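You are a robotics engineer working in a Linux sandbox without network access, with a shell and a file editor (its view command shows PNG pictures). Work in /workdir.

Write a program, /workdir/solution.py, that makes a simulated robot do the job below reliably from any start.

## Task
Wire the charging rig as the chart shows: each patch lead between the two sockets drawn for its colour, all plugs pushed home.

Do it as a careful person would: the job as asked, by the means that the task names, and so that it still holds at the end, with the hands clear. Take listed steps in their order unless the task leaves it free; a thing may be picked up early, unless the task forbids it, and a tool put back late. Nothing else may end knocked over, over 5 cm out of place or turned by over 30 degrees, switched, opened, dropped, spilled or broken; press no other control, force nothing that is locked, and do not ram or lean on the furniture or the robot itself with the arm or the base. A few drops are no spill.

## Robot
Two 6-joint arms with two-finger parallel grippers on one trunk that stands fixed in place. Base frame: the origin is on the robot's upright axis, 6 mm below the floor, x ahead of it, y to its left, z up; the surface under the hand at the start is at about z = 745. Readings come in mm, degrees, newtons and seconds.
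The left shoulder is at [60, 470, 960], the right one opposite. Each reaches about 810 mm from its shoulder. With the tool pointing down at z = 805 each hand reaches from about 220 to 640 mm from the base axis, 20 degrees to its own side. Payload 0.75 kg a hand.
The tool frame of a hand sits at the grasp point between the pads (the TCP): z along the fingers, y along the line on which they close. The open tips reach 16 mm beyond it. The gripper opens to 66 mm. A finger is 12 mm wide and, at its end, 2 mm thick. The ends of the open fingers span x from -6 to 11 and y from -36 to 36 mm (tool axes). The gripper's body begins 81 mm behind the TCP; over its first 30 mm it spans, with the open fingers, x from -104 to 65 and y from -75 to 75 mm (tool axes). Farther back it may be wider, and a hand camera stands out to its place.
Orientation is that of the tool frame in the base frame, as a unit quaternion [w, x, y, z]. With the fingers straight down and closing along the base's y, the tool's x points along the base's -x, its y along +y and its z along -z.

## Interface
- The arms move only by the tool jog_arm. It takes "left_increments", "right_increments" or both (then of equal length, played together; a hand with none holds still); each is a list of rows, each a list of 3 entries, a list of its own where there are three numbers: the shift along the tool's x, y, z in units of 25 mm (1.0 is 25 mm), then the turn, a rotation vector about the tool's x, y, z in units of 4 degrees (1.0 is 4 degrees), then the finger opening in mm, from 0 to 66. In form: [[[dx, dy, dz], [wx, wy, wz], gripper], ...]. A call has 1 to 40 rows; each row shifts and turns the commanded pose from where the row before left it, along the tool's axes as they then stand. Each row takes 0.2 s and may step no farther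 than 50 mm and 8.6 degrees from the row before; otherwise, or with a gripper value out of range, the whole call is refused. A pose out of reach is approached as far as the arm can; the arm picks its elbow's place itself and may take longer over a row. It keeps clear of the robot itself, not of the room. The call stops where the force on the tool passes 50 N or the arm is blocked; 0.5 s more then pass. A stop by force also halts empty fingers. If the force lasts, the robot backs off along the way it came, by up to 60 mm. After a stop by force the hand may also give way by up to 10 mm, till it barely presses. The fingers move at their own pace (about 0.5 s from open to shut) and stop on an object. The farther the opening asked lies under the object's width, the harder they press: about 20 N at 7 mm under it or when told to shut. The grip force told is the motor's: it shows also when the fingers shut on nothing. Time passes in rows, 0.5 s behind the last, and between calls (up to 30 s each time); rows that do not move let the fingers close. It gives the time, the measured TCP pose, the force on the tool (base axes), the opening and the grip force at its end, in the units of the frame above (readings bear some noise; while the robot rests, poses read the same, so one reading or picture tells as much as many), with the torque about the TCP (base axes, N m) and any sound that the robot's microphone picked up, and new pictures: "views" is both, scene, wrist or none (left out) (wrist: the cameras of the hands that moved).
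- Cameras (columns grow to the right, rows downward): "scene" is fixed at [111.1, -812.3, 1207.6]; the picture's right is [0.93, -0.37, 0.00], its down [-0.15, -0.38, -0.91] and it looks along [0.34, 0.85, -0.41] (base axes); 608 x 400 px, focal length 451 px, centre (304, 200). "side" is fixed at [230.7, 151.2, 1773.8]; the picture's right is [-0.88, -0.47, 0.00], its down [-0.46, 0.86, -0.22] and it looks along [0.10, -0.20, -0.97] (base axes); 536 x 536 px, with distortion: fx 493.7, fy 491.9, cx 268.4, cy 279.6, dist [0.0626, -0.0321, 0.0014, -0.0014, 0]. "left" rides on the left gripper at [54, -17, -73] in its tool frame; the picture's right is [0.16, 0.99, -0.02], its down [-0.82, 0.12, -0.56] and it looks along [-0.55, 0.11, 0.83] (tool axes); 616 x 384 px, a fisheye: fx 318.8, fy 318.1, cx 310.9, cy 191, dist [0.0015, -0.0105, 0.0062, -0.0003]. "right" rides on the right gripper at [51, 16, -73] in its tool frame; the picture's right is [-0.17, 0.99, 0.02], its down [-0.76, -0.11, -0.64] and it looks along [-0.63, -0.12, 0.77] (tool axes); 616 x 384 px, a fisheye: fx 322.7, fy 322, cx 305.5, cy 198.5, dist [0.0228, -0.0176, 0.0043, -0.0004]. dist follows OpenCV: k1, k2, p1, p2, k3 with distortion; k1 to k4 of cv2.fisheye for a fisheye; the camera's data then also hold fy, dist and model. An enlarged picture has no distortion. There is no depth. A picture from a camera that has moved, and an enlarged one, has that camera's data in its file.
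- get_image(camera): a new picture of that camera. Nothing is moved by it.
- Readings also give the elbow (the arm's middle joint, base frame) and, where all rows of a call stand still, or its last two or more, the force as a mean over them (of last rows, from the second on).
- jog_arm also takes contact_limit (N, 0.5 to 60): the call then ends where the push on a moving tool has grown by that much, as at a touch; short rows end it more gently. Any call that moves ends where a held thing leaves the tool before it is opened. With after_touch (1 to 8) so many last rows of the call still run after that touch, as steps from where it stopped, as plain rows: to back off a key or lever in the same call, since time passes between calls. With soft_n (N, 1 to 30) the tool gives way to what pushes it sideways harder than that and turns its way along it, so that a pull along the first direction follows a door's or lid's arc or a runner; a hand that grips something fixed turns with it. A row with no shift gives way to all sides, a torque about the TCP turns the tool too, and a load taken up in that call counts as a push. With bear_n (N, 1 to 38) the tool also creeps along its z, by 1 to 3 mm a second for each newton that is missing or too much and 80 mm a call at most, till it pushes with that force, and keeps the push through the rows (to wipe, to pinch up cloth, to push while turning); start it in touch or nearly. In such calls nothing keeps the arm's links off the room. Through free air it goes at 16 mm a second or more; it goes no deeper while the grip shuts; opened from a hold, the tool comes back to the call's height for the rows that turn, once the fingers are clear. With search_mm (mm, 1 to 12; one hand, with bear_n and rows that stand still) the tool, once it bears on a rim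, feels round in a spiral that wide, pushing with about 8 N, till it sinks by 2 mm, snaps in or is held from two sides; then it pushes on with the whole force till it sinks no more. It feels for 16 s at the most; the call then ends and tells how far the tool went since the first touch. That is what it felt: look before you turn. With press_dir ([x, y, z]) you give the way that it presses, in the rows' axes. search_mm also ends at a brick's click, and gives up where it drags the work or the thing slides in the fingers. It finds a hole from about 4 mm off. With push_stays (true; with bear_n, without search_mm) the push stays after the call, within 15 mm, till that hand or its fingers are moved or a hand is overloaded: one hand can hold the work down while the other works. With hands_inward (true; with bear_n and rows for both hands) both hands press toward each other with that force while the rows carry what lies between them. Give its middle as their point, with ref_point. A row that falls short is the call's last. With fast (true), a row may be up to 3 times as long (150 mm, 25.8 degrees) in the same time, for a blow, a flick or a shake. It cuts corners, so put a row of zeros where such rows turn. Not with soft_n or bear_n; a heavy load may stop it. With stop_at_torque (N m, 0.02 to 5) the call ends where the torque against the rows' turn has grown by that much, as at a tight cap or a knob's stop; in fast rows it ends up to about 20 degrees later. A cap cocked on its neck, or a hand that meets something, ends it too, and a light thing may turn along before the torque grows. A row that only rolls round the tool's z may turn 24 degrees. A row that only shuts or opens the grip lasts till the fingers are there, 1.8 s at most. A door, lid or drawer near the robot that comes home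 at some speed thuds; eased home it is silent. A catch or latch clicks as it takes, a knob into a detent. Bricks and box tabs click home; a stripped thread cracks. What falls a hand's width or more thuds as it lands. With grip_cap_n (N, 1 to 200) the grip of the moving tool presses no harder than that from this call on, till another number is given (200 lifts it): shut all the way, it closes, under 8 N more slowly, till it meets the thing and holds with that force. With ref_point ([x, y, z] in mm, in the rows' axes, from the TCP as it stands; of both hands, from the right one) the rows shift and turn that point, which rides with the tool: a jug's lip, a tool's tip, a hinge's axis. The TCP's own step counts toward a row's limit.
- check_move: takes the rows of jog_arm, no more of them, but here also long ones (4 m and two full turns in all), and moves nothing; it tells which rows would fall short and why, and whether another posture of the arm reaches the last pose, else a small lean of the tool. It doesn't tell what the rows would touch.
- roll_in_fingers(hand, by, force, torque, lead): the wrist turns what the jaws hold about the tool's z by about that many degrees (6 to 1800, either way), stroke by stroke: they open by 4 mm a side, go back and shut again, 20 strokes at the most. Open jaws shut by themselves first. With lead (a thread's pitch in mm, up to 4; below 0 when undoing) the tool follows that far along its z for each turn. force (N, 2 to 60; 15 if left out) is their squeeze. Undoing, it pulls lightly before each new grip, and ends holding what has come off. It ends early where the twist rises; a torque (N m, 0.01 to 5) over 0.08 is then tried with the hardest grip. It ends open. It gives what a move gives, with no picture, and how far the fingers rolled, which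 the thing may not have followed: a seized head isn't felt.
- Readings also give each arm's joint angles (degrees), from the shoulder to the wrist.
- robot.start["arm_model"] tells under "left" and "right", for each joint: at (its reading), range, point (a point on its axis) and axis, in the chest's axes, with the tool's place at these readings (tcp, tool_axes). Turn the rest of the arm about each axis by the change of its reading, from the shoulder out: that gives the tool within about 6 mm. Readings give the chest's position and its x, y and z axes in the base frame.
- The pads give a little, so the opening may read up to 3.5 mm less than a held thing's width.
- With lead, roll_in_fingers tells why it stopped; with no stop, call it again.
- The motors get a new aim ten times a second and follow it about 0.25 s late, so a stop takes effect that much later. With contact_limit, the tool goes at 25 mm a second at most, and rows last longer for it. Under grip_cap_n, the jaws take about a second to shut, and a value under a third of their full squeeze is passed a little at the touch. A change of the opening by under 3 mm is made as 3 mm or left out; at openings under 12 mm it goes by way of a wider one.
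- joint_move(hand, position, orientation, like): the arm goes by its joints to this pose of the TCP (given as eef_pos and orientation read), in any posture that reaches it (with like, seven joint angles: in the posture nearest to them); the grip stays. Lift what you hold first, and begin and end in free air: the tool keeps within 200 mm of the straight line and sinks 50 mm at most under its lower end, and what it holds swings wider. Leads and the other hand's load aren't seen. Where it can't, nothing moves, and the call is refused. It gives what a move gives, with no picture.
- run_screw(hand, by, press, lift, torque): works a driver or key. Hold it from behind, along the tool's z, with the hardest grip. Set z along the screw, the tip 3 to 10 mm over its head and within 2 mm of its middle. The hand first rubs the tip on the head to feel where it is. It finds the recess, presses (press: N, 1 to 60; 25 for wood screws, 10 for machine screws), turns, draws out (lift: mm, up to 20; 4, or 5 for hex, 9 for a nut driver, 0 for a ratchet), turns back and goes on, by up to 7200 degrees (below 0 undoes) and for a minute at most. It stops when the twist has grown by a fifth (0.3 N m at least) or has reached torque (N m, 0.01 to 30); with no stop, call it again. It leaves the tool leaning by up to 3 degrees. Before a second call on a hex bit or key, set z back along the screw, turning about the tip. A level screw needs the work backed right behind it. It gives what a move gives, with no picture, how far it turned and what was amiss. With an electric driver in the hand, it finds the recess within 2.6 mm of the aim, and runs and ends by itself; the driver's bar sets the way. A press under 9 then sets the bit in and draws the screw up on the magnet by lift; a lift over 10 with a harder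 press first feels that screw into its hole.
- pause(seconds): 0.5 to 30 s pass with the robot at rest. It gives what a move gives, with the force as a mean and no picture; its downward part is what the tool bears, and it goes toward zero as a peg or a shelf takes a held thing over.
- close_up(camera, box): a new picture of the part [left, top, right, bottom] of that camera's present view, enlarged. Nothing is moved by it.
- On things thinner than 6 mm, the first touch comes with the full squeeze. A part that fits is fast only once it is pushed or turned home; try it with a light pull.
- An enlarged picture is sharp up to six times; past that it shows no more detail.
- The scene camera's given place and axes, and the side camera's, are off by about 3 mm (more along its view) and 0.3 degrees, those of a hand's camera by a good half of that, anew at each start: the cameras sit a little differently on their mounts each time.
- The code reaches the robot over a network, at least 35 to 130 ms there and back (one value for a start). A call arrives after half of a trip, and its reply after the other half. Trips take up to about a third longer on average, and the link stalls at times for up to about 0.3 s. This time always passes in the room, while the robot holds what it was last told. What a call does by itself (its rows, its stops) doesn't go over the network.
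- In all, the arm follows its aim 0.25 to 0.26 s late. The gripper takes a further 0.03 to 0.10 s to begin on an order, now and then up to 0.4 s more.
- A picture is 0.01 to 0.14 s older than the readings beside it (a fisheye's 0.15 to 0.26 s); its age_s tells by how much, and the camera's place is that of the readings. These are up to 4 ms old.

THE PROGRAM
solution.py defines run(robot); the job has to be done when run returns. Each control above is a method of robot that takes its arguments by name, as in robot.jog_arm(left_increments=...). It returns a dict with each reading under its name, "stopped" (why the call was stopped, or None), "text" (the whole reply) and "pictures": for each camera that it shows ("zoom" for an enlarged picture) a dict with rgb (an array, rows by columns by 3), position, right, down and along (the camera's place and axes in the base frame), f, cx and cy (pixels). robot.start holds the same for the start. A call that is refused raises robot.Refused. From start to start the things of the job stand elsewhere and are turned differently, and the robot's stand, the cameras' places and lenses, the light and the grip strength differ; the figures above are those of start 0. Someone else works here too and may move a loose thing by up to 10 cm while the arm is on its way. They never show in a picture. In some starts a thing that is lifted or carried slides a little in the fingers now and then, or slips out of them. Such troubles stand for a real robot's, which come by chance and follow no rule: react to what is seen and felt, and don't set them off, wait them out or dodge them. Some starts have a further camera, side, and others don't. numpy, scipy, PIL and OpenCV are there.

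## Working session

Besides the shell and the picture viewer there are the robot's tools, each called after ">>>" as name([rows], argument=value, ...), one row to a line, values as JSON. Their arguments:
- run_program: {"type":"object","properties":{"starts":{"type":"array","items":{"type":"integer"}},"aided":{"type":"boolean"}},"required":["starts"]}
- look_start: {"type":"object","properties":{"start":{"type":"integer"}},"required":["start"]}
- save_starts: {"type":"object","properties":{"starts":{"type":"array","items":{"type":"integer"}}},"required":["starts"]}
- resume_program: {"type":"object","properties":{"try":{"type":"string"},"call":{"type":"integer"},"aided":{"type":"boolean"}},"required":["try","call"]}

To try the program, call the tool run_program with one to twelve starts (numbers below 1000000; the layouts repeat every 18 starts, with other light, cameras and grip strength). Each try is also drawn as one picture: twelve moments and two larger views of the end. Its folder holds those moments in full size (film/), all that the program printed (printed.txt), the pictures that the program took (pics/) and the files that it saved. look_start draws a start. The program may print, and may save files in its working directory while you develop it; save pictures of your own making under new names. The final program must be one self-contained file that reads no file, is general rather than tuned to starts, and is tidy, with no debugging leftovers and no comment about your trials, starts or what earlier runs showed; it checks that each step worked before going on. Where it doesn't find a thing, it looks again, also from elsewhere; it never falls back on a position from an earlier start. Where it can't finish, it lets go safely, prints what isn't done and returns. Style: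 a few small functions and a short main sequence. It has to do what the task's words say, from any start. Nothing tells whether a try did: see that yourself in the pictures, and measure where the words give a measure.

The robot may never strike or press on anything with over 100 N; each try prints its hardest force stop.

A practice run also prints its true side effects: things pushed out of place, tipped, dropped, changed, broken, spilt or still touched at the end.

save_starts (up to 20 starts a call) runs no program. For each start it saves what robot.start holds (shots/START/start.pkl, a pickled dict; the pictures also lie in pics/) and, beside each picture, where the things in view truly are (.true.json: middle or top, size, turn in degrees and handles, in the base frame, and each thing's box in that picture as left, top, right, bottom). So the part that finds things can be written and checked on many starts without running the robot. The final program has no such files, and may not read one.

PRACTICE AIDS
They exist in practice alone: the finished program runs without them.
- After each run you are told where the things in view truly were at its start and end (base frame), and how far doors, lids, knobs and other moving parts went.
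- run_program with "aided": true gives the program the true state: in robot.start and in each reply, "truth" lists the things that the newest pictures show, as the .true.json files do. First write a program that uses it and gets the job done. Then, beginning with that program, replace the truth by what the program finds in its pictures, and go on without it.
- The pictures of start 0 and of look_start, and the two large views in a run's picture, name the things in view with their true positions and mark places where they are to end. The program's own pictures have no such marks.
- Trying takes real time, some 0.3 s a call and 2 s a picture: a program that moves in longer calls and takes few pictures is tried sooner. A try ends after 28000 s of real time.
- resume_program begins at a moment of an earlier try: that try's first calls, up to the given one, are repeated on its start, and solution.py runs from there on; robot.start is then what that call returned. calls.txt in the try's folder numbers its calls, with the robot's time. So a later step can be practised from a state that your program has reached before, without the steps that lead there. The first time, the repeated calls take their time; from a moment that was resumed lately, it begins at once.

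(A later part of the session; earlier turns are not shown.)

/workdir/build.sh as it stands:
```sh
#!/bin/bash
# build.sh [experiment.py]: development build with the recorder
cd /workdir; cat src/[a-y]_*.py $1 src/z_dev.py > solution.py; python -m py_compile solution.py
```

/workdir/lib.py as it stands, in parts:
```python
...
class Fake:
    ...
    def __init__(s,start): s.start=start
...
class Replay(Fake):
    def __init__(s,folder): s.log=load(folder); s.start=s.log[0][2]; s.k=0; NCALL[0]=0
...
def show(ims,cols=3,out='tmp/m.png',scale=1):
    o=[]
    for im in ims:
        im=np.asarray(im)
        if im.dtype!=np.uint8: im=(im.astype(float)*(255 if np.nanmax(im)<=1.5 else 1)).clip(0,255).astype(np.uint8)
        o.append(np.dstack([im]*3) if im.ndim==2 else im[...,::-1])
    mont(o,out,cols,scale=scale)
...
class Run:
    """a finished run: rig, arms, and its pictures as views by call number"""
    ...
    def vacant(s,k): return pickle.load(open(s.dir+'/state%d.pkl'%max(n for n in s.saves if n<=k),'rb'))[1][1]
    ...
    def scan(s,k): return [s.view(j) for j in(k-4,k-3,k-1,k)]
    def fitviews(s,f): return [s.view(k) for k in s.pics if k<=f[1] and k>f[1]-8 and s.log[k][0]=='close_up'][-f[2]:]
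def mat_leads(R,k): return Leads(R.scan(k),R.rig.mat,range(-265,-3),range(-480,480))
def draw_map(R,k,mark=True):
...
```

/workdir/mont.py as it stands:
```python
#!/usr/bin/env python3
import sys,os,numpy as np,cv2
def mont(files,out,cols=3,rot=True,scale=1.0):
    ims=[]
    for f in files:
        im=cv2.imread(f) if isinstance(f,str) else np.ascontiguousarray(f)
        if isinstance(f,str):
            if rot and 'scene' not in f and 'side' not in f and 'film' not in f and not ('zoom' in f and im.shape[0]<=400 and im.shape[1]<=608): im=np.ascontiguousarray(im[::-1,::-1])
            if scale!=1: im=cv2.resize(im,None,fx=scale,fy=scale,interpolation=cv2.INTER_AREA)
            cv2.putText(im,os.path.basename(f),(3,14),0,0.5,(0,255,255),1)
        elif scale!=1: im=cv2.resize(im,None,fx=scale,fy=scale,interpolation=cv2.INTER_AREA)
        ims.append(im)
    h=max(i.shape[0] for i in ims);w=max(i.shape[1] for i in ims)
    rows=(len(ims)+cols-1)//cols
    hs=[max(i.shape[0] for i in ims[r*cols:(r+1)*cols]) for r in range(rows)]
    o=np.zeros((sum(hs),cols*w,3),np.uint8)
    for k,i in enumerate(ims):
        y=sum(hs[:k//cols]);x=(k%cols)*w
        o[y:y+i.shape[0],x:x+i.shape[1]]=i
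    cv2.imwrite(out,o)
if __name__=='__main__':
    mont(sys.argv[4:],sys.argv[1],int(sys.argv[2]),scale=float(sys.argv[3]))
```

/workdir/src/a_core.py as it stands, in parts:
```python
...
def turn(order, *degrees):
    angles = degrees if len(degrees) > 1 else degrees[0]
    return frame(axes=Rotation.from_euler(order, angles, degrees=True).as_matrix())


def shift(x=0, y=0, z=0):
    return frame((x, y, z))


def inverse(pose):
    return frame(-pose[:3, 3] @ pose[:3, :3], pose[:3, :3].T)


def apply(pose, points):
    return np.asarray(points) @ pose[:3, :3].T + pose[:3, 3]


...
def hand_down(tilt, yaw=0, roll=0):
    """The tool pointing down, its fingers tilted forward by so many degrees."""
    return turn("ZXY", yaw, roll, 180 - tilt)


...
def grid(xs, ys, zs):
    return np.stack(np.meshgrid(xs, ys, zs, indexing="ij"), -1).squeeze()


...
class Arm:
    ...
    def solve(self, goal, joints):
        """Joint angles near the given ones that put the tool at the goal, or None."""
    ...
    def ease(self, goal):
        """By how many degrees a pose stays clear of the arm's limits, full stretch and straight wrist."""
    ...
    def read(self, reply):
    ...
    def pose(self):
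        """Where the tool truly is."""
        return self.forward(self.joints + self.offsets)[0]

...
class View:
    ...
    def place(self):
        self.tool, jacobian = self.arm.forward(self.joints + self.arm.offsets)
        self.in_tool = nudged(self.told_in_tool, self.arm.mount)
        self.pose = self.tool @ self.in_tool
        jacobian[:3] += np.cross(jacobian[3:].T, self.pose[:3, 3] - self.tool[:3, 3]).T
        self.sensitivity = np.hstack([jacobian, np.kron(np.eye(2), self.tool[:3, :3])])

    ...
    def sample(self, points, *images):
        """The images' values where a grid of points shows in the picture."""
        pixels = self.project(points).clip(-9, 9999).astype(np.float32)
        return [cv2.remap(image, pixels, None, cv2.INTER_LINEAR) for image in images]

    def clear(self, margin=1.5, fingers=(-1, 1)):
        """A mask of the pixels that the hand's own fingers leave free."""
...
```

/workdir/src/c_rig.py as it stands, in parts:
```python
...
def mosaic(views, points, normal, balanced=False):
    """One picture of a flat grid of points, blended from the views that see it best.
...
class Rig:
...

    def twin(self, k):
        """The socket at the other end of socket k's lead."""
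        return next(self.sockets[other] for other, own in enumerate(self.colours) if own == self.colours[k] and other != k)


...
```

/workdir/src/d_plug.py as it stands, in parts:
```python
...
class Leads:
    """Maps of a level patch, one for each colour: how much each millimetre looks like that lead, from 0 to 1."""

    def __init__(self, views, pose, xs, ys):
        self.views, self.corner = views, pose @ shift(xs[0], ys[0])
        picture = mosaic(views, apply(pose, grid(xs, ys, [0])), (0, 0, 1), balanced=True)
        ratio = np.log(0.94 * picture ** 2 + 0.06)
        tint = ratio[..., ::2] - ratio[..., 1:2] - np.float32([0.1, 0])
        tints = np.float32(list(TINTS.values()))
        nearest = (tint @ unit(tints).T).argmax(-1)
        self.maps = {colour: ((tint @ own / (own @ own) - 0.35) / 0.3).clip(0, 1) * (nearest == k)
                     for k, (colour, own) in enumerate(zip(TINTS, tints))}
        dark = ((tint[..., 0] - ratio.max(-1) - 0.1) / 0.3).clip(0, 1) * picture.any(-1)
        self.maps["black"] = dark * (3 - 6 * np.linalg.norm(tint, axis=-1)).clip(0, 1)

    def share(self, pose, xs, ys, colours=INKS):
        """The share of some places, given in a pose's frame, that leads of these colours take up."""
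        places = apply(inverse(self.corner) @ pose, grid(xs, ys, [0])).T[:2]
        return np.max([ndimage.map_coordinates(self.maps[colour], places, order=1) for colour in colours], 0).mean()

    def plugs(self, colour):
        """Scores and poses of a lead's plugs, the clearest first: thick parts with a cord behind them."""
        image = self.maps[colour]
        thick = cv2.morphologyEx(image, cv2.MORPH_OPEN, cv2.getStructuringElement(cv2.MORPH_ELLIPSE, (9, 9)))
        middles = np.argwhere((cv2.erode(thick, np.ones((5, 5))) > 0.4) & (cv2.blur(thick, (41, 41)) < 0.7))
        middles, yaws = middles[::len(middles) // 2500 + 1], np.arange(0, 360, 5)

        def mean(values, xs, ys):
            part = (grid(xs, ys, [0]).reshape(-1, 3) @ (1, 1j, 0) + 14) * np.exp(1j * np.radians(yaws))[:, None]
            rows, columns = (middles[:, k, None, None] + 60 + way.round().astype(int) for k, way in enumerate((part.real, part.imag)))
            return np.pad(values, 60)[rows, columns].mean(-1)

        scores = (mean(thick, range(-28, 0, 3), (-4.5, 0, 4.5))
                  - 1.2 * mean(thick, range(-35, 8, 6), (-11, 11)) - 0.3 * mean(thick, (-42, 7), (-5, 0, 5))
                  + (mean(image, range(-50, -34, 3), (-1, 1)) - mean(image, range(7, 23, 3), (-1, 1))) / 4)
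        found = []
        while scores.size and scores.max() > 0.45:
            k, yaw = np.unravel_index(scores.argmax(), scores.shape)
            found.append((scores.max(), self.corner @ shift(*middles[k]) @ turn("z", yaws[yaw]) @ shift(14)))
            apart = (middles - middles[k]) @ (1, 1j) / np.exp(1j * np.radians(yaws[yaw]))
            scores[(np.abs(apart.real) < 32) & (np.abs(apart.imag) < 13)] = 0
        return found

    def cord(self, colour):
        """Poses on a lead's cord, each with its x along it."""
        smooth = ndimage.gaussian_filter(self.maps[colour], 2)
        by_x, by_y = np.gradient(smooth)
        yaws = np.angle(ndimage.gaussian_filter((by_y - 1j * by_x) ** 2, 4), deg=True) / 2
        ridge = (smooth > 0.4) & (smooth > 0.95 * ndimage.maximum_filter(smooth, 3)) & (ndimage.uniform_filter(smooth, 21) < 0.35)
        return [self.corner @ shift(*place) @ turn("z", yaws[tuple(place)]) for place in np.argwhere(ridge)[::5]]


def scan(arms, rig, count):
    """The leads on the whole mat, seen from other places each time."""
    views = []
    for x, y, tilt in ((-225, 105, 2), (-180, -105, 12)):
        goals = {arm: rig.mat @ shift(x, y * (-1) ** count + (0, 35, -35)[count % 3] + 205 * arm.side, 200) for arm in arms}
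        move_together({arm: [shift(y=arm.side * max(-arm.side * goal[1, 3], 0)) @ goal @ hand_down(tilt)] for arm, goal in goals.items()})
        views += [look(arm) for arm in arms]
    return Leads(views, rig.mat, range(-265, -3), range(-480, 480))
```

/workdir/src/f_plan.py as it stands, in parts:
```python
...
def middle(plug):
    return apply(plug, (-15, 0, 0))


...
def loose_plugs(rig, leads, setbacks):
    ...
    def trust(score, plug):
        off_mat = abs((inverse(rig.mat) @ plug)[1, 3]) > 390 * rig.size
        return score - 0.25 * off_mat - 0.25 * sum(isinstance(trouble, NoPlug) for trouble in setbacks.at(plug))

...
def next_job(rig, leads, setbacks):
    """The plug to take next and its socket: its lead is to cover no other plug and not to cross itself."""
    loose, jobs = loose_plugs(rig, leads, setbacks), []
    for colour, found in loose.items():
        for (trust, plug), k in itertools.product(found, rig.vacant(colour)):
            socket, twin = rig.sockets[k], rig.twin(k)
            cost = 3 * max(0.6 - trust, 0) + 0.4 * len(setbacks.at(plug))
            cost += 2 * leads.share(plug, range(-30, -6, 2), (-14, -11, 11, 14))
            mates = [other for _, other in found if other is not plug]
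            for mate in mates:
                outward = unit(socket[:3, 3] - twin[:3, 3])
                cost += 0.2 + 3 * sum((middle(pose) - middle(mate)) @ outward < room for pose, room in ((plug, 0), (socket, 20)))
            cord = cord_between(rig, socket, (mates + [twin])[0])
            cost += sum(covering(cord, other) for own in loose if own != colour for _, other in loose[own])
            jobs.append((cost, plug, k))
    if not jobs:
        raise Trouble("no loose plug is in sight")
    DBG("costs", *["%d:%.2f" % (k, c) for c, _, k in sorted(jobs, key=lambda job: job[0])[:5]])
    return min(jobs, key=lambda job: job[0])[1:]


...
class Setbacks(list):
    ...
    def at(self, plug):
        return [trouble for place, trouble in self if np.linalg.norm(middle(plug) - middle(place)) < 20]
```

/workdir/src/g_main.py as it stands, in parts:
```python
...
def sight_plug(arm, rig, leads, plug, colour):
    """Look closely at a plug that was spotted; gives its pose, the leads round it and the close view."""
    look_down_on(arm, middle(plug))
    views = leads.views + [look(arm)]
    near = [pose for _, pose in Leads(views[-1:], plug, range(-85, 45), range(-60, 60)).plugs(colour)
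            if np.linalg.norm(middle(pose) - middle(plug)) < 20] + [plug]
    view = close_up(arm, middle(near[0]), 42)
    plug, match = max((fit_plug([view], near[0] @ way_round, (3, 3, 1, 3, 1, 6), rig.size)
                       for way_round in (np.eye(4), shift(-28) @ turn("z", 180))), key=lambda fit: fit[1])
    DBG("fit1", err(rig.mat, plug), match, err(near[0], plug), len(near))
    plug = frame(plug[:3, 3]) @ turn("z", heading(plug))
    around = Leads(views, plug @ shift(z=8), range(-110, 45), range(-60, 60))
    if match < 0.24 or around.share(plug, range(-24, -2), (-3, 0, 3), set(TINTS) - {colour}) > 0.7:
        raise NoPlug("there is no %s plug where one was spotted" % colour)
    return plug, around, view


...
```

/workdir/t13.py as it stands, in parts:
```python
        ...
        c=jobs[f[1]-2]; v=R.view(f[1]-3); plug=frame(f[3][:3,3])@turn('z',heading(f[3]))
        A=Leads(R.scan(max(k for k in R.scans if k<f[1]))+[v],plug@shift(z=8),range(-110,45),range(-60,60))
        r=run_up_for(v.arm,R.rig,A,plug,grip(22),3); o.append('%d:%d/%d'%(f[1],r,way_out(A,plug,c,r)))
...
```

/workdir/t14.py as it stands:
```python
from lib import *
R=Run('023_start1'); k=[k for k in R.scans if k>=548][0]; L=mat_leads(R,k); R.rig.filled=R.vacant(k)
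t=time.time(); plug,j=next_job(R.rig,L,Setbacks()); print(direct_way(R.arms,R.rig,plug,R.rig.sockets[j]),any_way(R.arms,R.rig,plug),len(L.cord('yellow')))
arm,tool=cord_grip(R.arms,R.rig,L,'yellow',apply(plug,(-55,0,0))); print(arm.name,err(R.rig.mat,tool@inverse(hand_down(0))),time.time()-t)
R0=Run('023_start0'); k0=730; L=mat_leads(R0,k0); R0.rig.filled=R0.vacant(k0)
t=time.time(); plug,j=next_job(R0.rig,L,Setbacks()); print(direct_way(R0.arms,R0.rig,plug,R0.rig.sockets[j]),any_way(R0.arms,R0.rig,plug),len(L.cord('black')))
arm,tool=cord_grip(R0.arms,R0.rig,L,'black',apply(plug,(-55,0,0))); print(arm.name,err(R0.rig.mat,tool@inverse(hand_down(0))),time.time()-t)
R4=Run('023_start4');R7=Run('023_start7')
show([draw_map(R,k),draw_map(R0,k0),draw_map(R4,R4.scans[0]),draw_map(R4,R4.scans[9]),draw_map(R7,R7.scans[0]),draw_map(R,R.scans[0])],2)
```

View /workdir/tmp/m.png

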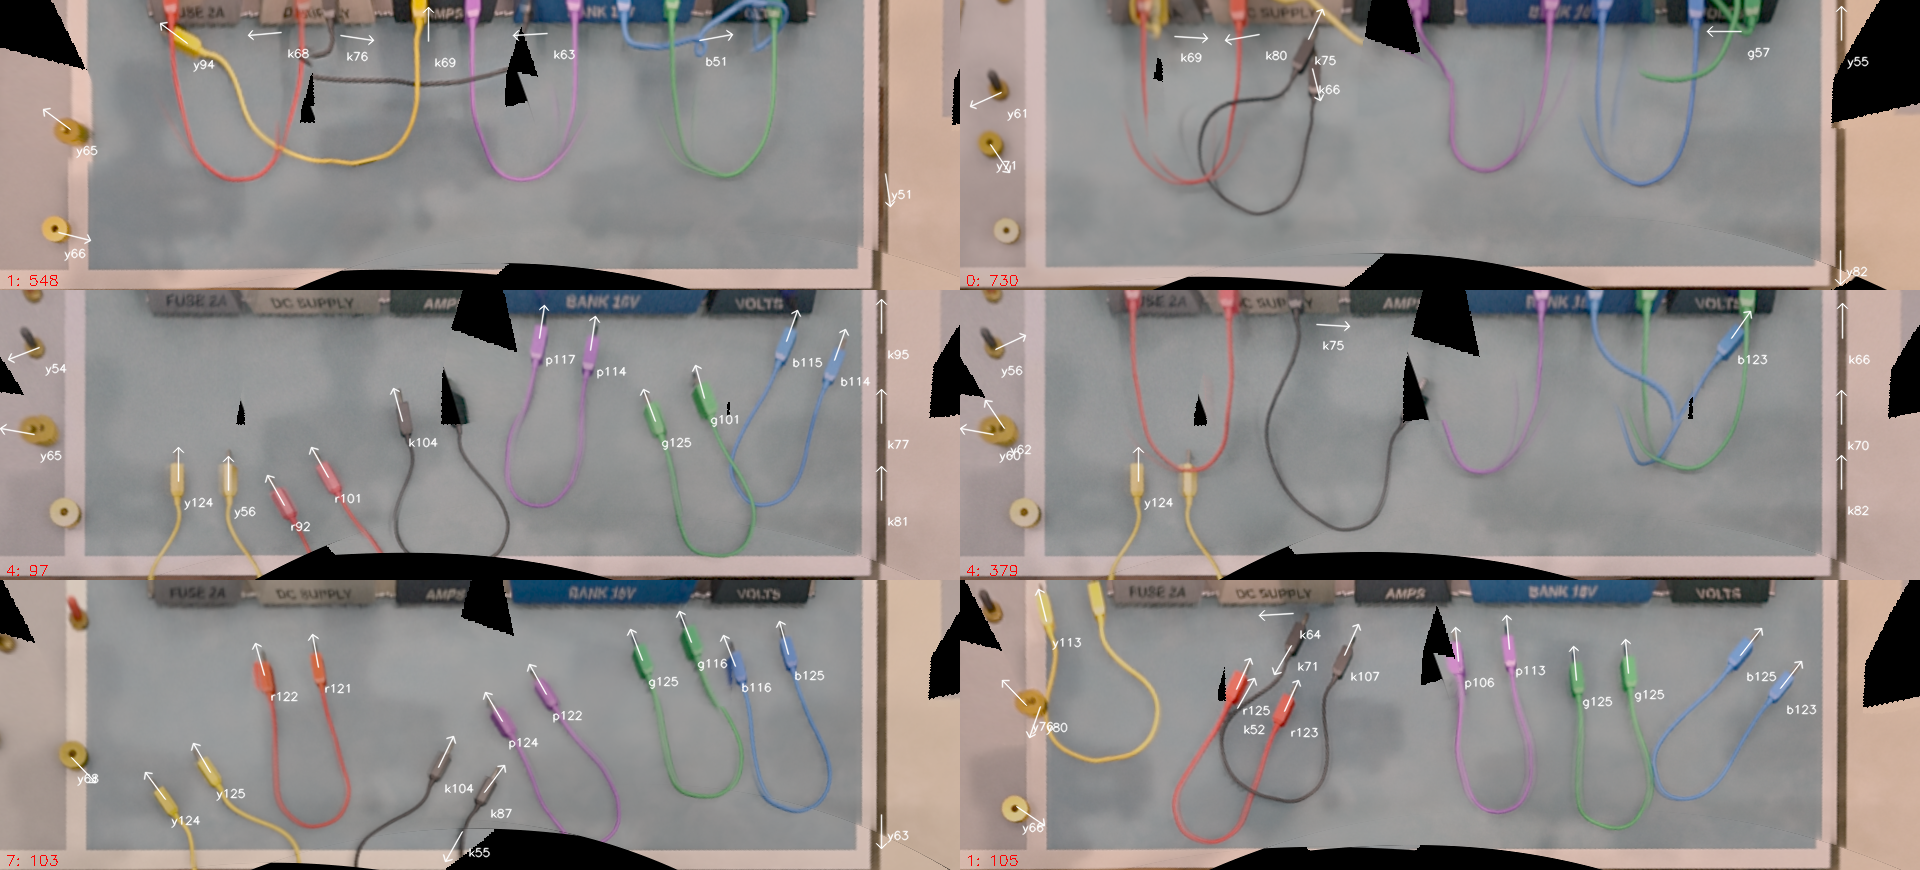

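```bash
cd /workdir && cat > t15.py <<'E'
from lib import *
import copy
ims=[]
for s in (0,1,4,7):
    R=Run('023_start%d'%s); V=R.scan(R.scans[0]); area=apply(R.rig.mat,grid(range(-265,40,2),range(-480,480,2),[0]))
    for count in (0,1,2,5):
        best=0
        for x,y,z,tilt in ((-245,105,210,0),(-190,-105,200,17)):
            for a,v in zip(R.arms,V):
                g=R.rig.mat@shift(x,y*(-1)**count+(0,35,-35)[count%3]+205*a.side,z); g=shift(y=a.side*max(-a.side*g[1,3],0))@g@hand_down(tilt)
                if a.ease(g)<15: print(s,count,a.ease(g))
                w=copy.copy(v); w.joints=a.solve(g,a.zero)-a.offsets; w.place()
                c,=w.sample(area,w.clear()); t=area-w.pose[:3,3]; best=np.maximum(best,c*np.abs(t[...,2])/np.linalg.norm(t,axis=-1))
        im=np.dstack([best]*3); im[132,65:415]=(1,0,0); im[12,40:440]=(1,0,0); ims.append(np.pad(im[::-1,::-1],((2,2),(2,2),(0,0)),constant_values=1))
for s,i in ((0,0),(0,-1),(1,0),(4,0),(7,0),(7,6)):
    R=Run('023_start%d'%s); p=mosaic(R.scan(R.scans[i]),apply(R.rig.mat,grid(range(-265,-3),range(-140,340),[0])),(0,0,1),True)
    ratio=np.log(.94*p**2+.06); tint=ratio[...,::2]-ratio[...,1:2]-np.float32([.1,0])
    ims.append(((tint[...,0]-ratio.max(-1)-.1)/.8).clip(0,1)[::-1,::-1]*(3-6*np.linalg.norm(tint,axis=-1)).clip(0,1)[::-1,::-1])
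show(ims,4)
E
python t15.py
```

```text
(no output)
```

View /workdir/tmp/m.png

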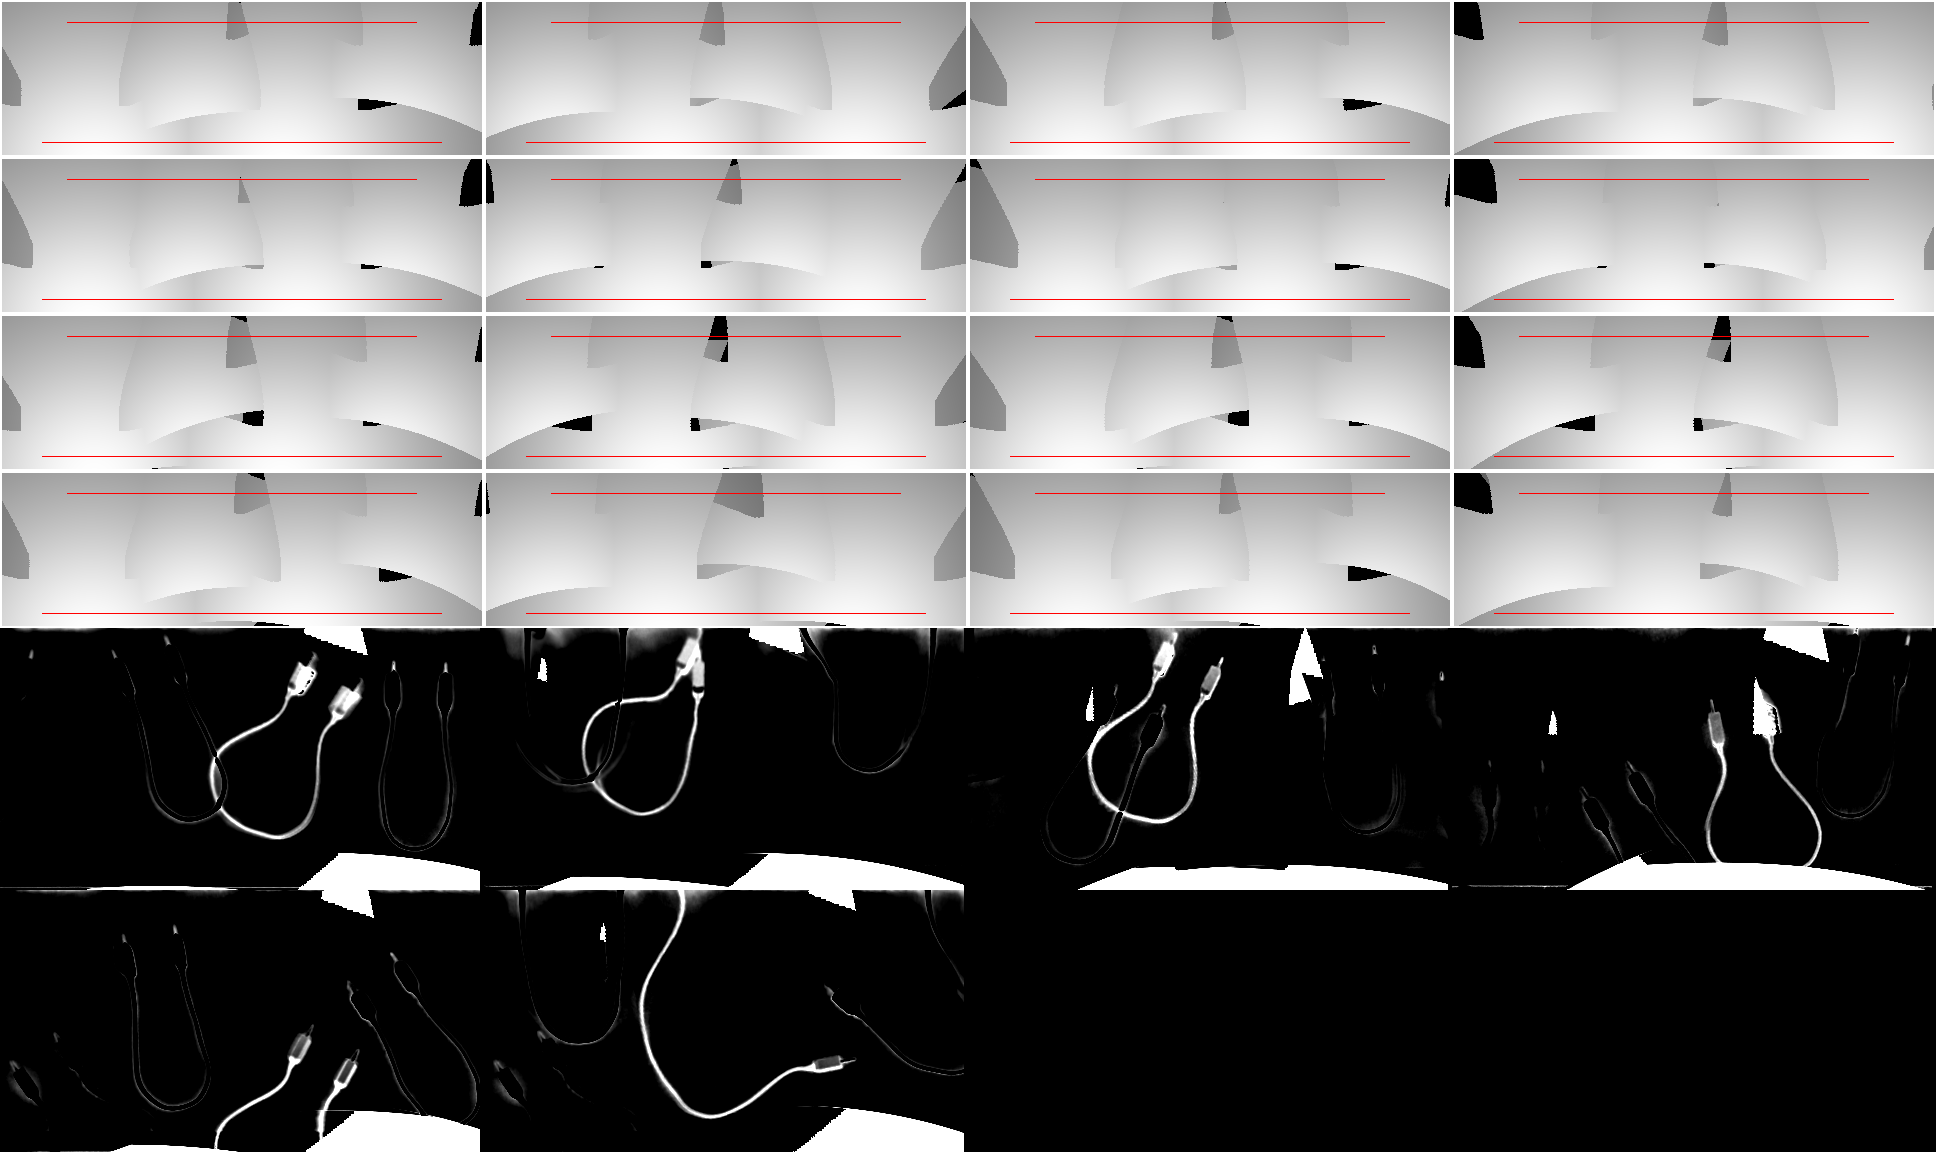

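```bash
cd /workdir && python - <<'E'
p='/workdir/src/d_plug.py'; s=open(p).read()
s=s.replace('how much each millimetre looks like that lead, from 0 to 1."""','how much each millimetre looks like that lead; 1 and more is sure."""')
s=s.replace("""    def __init__(self, views, pose, xs, ys):
        self.views, self.corner = views, pose @ shift(xs[0], ys[0])
        picture = mosaic(views, apply(pose, grid(xs, ys, [0])), (0, 0, 1), balanced=True)
""","""    def __init__(self, rig, views, pose, xs, ys):
        self.views, self.corner = views, pose @ shift(xs[0], ys[0])
        points = apply(pose, grid(xs, ys, [0]))
        picture = mosaic(views, points, (0, 0, 1), balanced=True)
        picture[rig.contains(points, 3) | ~picture.any(-1)] = 1
""")
s=s.replace("- 0.35) / 0.3).clip(0, 1) * (nearest == k)","- 0.35) / 0.3).clip(0, 2) * (nearest == k)")
s=s.replace("/ 0.3).clip(0, 1) * picture.any(-1)","/ 0.3).clip(0, 3)")
s=s.replace("for colour in colours], 0).mean()","for colour in colours], 0).clip(0, 1).mean()")
s=s.replace("""        image = self.maps[colour]
        thick = cv2.morphologyEx(image, cv2.MORPH_OPEN, cv2.getStructuringElement(cv2.MORPH_ELLIPSE, (9, 9)))
""","""        thick = cv2.morphologyEx(self.maps[colour], cv2.MORPH_OPEN, cv2.getStructuringElement(cv2.MORPH_ELLIPSE, (9, 9)))
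        thick, thin = thick.clip(0, 1), (self.maps[colour] - thick - 0.2).clip(0, 1)
""")
s=s.replace("""        def mean(values, xs, ys):
            part = (grid(xs, ys, [0]).reshape(-1, 3) @ (1, 1j, 0) + 14) * np.exp(1j * np.radians(yaws))[:, None]
""","""        def mean(values, xs, ys, part=np.eye(4)):
            part = (apply(part, grid(xs, ys, [0])).reshape(-1, 3) @ (1, 1j, 0) + 14) * np.exp(1j * np.radians(yaws))[:, None]
""")
s=s.replace("""        scores = (mean(thick, range(-28, 0, 3), (-4.5, 0, 4.5))
                  - 1.2 * mean(thick, range(-35, 8, 6), (-11, 11)) - 0.3 * mean(thick, (-42, 7), (-5, 0, 5))
                  + (mean(image, range(-50, -34, 3), (-1, 1)) - mean(image, range(7, 23, 3), (-1, 1))) / 4)
""","""        behind, ahead = (np.max([mean(thin, range(4, 27, 3), [0], shift(x) @ turn("z", way + bend)) for bend in range(-36, 37, 9)], 0)
                         for x, way in ((-35, 180), (7, 0)))
        scores = (0.7 * mean(thick, range(-28, 0, 3), (-4.5, 0, 4.5)) - 0.7 * mean(thick, range(-35, 8, 6), (-11, 11))
                  - 0.2 * mean(thick, (-42, 7), (-5, 0, 5)) + 0.4 * behind - 0.15 * ahead)
""")
s=s.replace("scores.max() > 0.45","scores.max() > 0.4")
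s=s.replace("((-225, 105, 2), (-180, -105, 12))","((-240, 105, 0), (-205, -105, 16))").replace("Leads(views, rig.mat, range(-265, -3), range(-480, 480))","Leads(rig, views, rig.mat, range(-275, 50), range(-480, 480))")
open(p,'w').write(s)
p='/workdir/src/c_rig.py'; s=open(p).read()
s=s.replace("""    def twin(self""","""    def contains(self, points, margin):
        \"\"\"Which of the points lie within the row of instruments.\"\"\"
        x, y, z = np.moveaxis(apply(inverse(self.mat), points), -1, 0)
        return (x > -margin) & (np.abs(y) < 342 * self.size + margin) & (z < 108 + margin)

    def twin(self""")
open(p,'w').write(s)
p='/workdir/src/g_main.py'; s=open(p).read()
s=s.replace("Leads(views","Leads(rig, views"); open(p,'w').write(s)
p='/workdir/lib.py'; s=open(p).read()
s=s.replace("Leads(R.scan(k),R.rig.mat,range(-265,-3)","Leads(R.rig,R.scan(k),R.rig.mat,range(-275,50)"); open(p,'w').write(s)
E
sed -i 's/A=Leads(R.scan/A=Leads(R.rig,R.scan/' t13.py; python t13.py; python t14.py
```

```text
0 scan ease [39, 39, 28, 39, 39, 30] [511.88 -72.56 753.71]
[0] costs 2:0.20 7:0.20 9:0.24 3:1.06 5:1.12 1.1448721885681152
105:3/0 137:3/0 169:3/0 201:3/0 232:23/56 252:3/0 284:3/0 316:3/0 350:15/48 371:15/54 404:7/43 489:31/49 539:19/61 571:19/37 656:27/48 713:35/0
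1 scan ease [28, 25, 33, 25, 27, 32] [515.54 103.42 752.69]
[0] costs 3:0.20 7:0.21 5:0.23 0:0.70 11:1.29 1.0320920944213867
111:3/0 144:3/0 176:3/0 207:31/0 247:3/0 286:3/0 317:15/48 350:3/0 387:3/0 419:11/0 439:15/0 463:7/0 503:35/68 554:7/16 575:19/0 590:15/0
4 scan ease [39, 34, 39, 40, 36, 40] [562.12   7.75 748.52]
[0] costs 5:0.20 7:0.20 9:0.20 3:0.36 0:0.79 0.9371342658996582
103:3/9 134:3/0 184:3/0 215:3/12 245:7/31 278:3/0 308:3/0 339:35/35 354:3/0 385:3/0 400:3/0 420:3/0 451:35/14 534:7/46 580:3/0 630:15/0 654:43/0 677:7/0 701:27/0 716:3/0 759:51/0 782:19/0 797:3/0 812:3/0
7 scan ease [24, 23, 24, 22, 24, 22] [531.61 140.94 747.12]
[0] costs 2:0.20 7:0.20 9:0.40 5:0.45 4:0.80 1.1219100952148438
109:3/0 155:3/0 201:3/0 233:7/0 265:3/0 297:3/0 334:7/0 365:3/9 396:3/0 428:11/0 468:3/0 501:23/65
[0] spot yellow [-11.97 301.47  55.     0.93] [-267.78  236.95   85.      0.91] [-272.43  300.21 -100.      0.6 ] [-270.22  276.95   95.      0.55]
[0] costs 1:0.69
None None 77
right [ -68.6 -404.1   12.4   -0.5  -12.    -5. ] 0.270031213760376
[0] spot black [-269.   -221.     90.      0.92] [-269.  -201.   -90.     0.9] [ -9.84 127.21 -20.     0.78] [-34.   125.    -0.     0.71]
[0] costs 3:0.20 3:3.20 6:3.20 6:6.20
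(<lib.Arm object at 0x7fc2be3dde00>, array([[ -0.85,   0.  ,   0.53, -22.15],
       [  0.  ,   1.  ,   0.  ,   0.  ],
       [ -0.53,   0.  ,  -0.85,  13.9 ],
       [  0.  ,   0.  ,   0.  ,   1.  ]])) (<lib.Arm object at 0x7fc2be3dde00>, array([[ -0.97,   0.  ,   0.26, -16.52],
       [  0.  ,   1.  ,   0.  ,   0.  ],
       [ -0.26,   0.  ,  -0.97,  12.8 ],
       [  0.  ,   0.  ,   0.  ,   1.  ]])) 67
right [-261.5 -142.2   10.5    0.     0.    72.8] 0.32339978218078613
```

View /workdir/tmp/m.png

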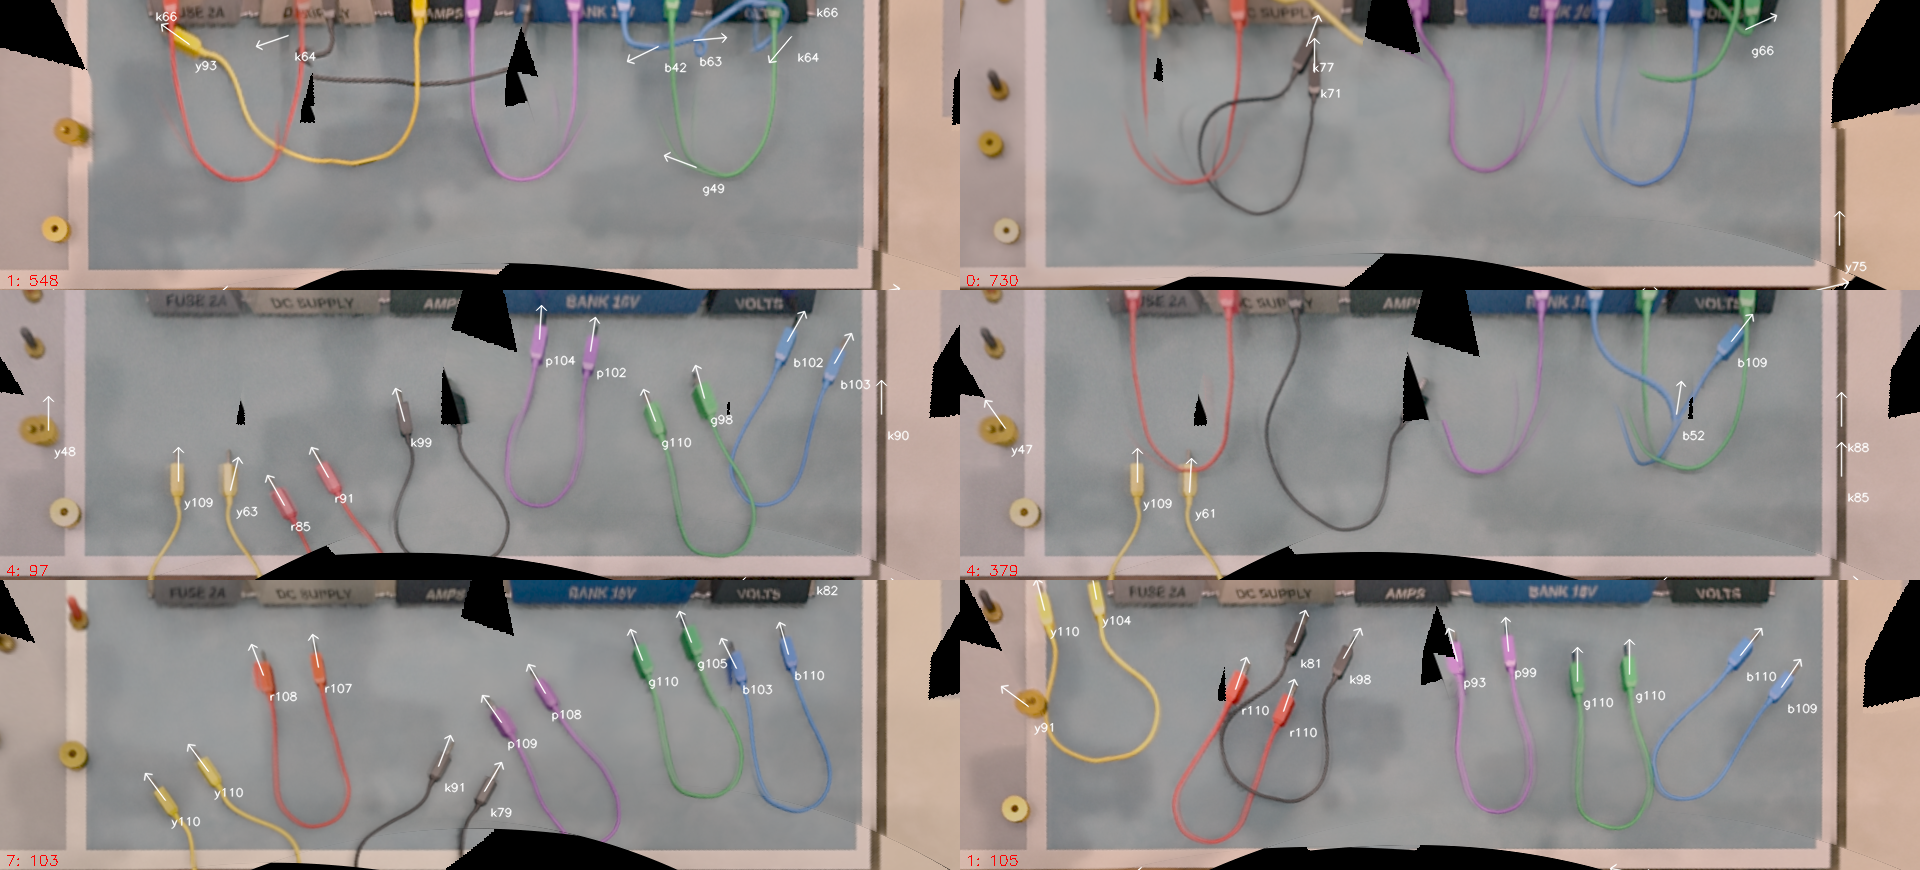

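```bash
cd /workdir && python - <<'E'
p='/workdir/src/d_plug.py'; s=open(p).read()
s=s.replace("range(-275, 50), range(-480, 480)","range(-255, 50), range(-394, 480)").replace("gaussian_filter(self.maps[colour], 2)","gaussian_filter(self.maps[colour].clip(0, 1), 2)")
open(p,'w').write(s)
p='/workdir/lib.py'; s=open(p).read()
s=s.replace("range(-275,50),range(-480,480)","range(-255,50),range(-394,480)"); open(p,'w').write(s)
p='/workdir/src/f_plan.py'; s=open(p).read()
s=s.replace("""        off_mat = abs((inverse(rig.mat) @ plug)[1, 3]) > 390 * rig.size
        return score - 0.25 * off_mat - 0.25""","""        x, y, _ = middle(inverse(rig.mat) @ plug)
        return score - 0.3 * (x > 0 or abs(y) > 400) - 0.2""")
s=s.replace("""            cost = 3 * max(0.6 - trust, 0) + 0.4 * len(setbacks.at(plug))
""","""            unsure = len(found) < len(rig.vacant(colour)) or found[-1][0] < 0.55
            cost = 2 * unsure + max(0.6 - trust, 0) + 0.4 * len(setbacks.at(plug))
""")
open(p,'w').write(s)
E
python t14.py | grep -v "^ " | cut -c1-150; ./build.sh
```

```text
[0] spot yellow [-10.97 302.47  55.     0.95] [-24.1  271.9   45.     0.47] [-196.    433.12   60.      0.2 ] [-96.97 418.47  55.     0.2 ]
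[0] costs 1:0.81
None None 125
left [ -61.2  243.4    7.9   16.1    3.8 -152.8] 0.24519658088684082
[0] spot black [ -9.84 127.21 -20.     0.77] [-34.   125.    -0.     0.71] [  -9.43 -283.79 -100.      0.68] [ -12.43  160.21 -100.      0.66]
[0] costs 6:0.65 3:3.80 6:3.80 3:6.65
None (<lib.Arm object at 0x7ff6d3318550>, array([[ -0.97,   0.  ,   0.26, -16.52],
left [-85.6 126.9  12.4  -0.6 -12.   -5.4] 0.3416142463684082
```

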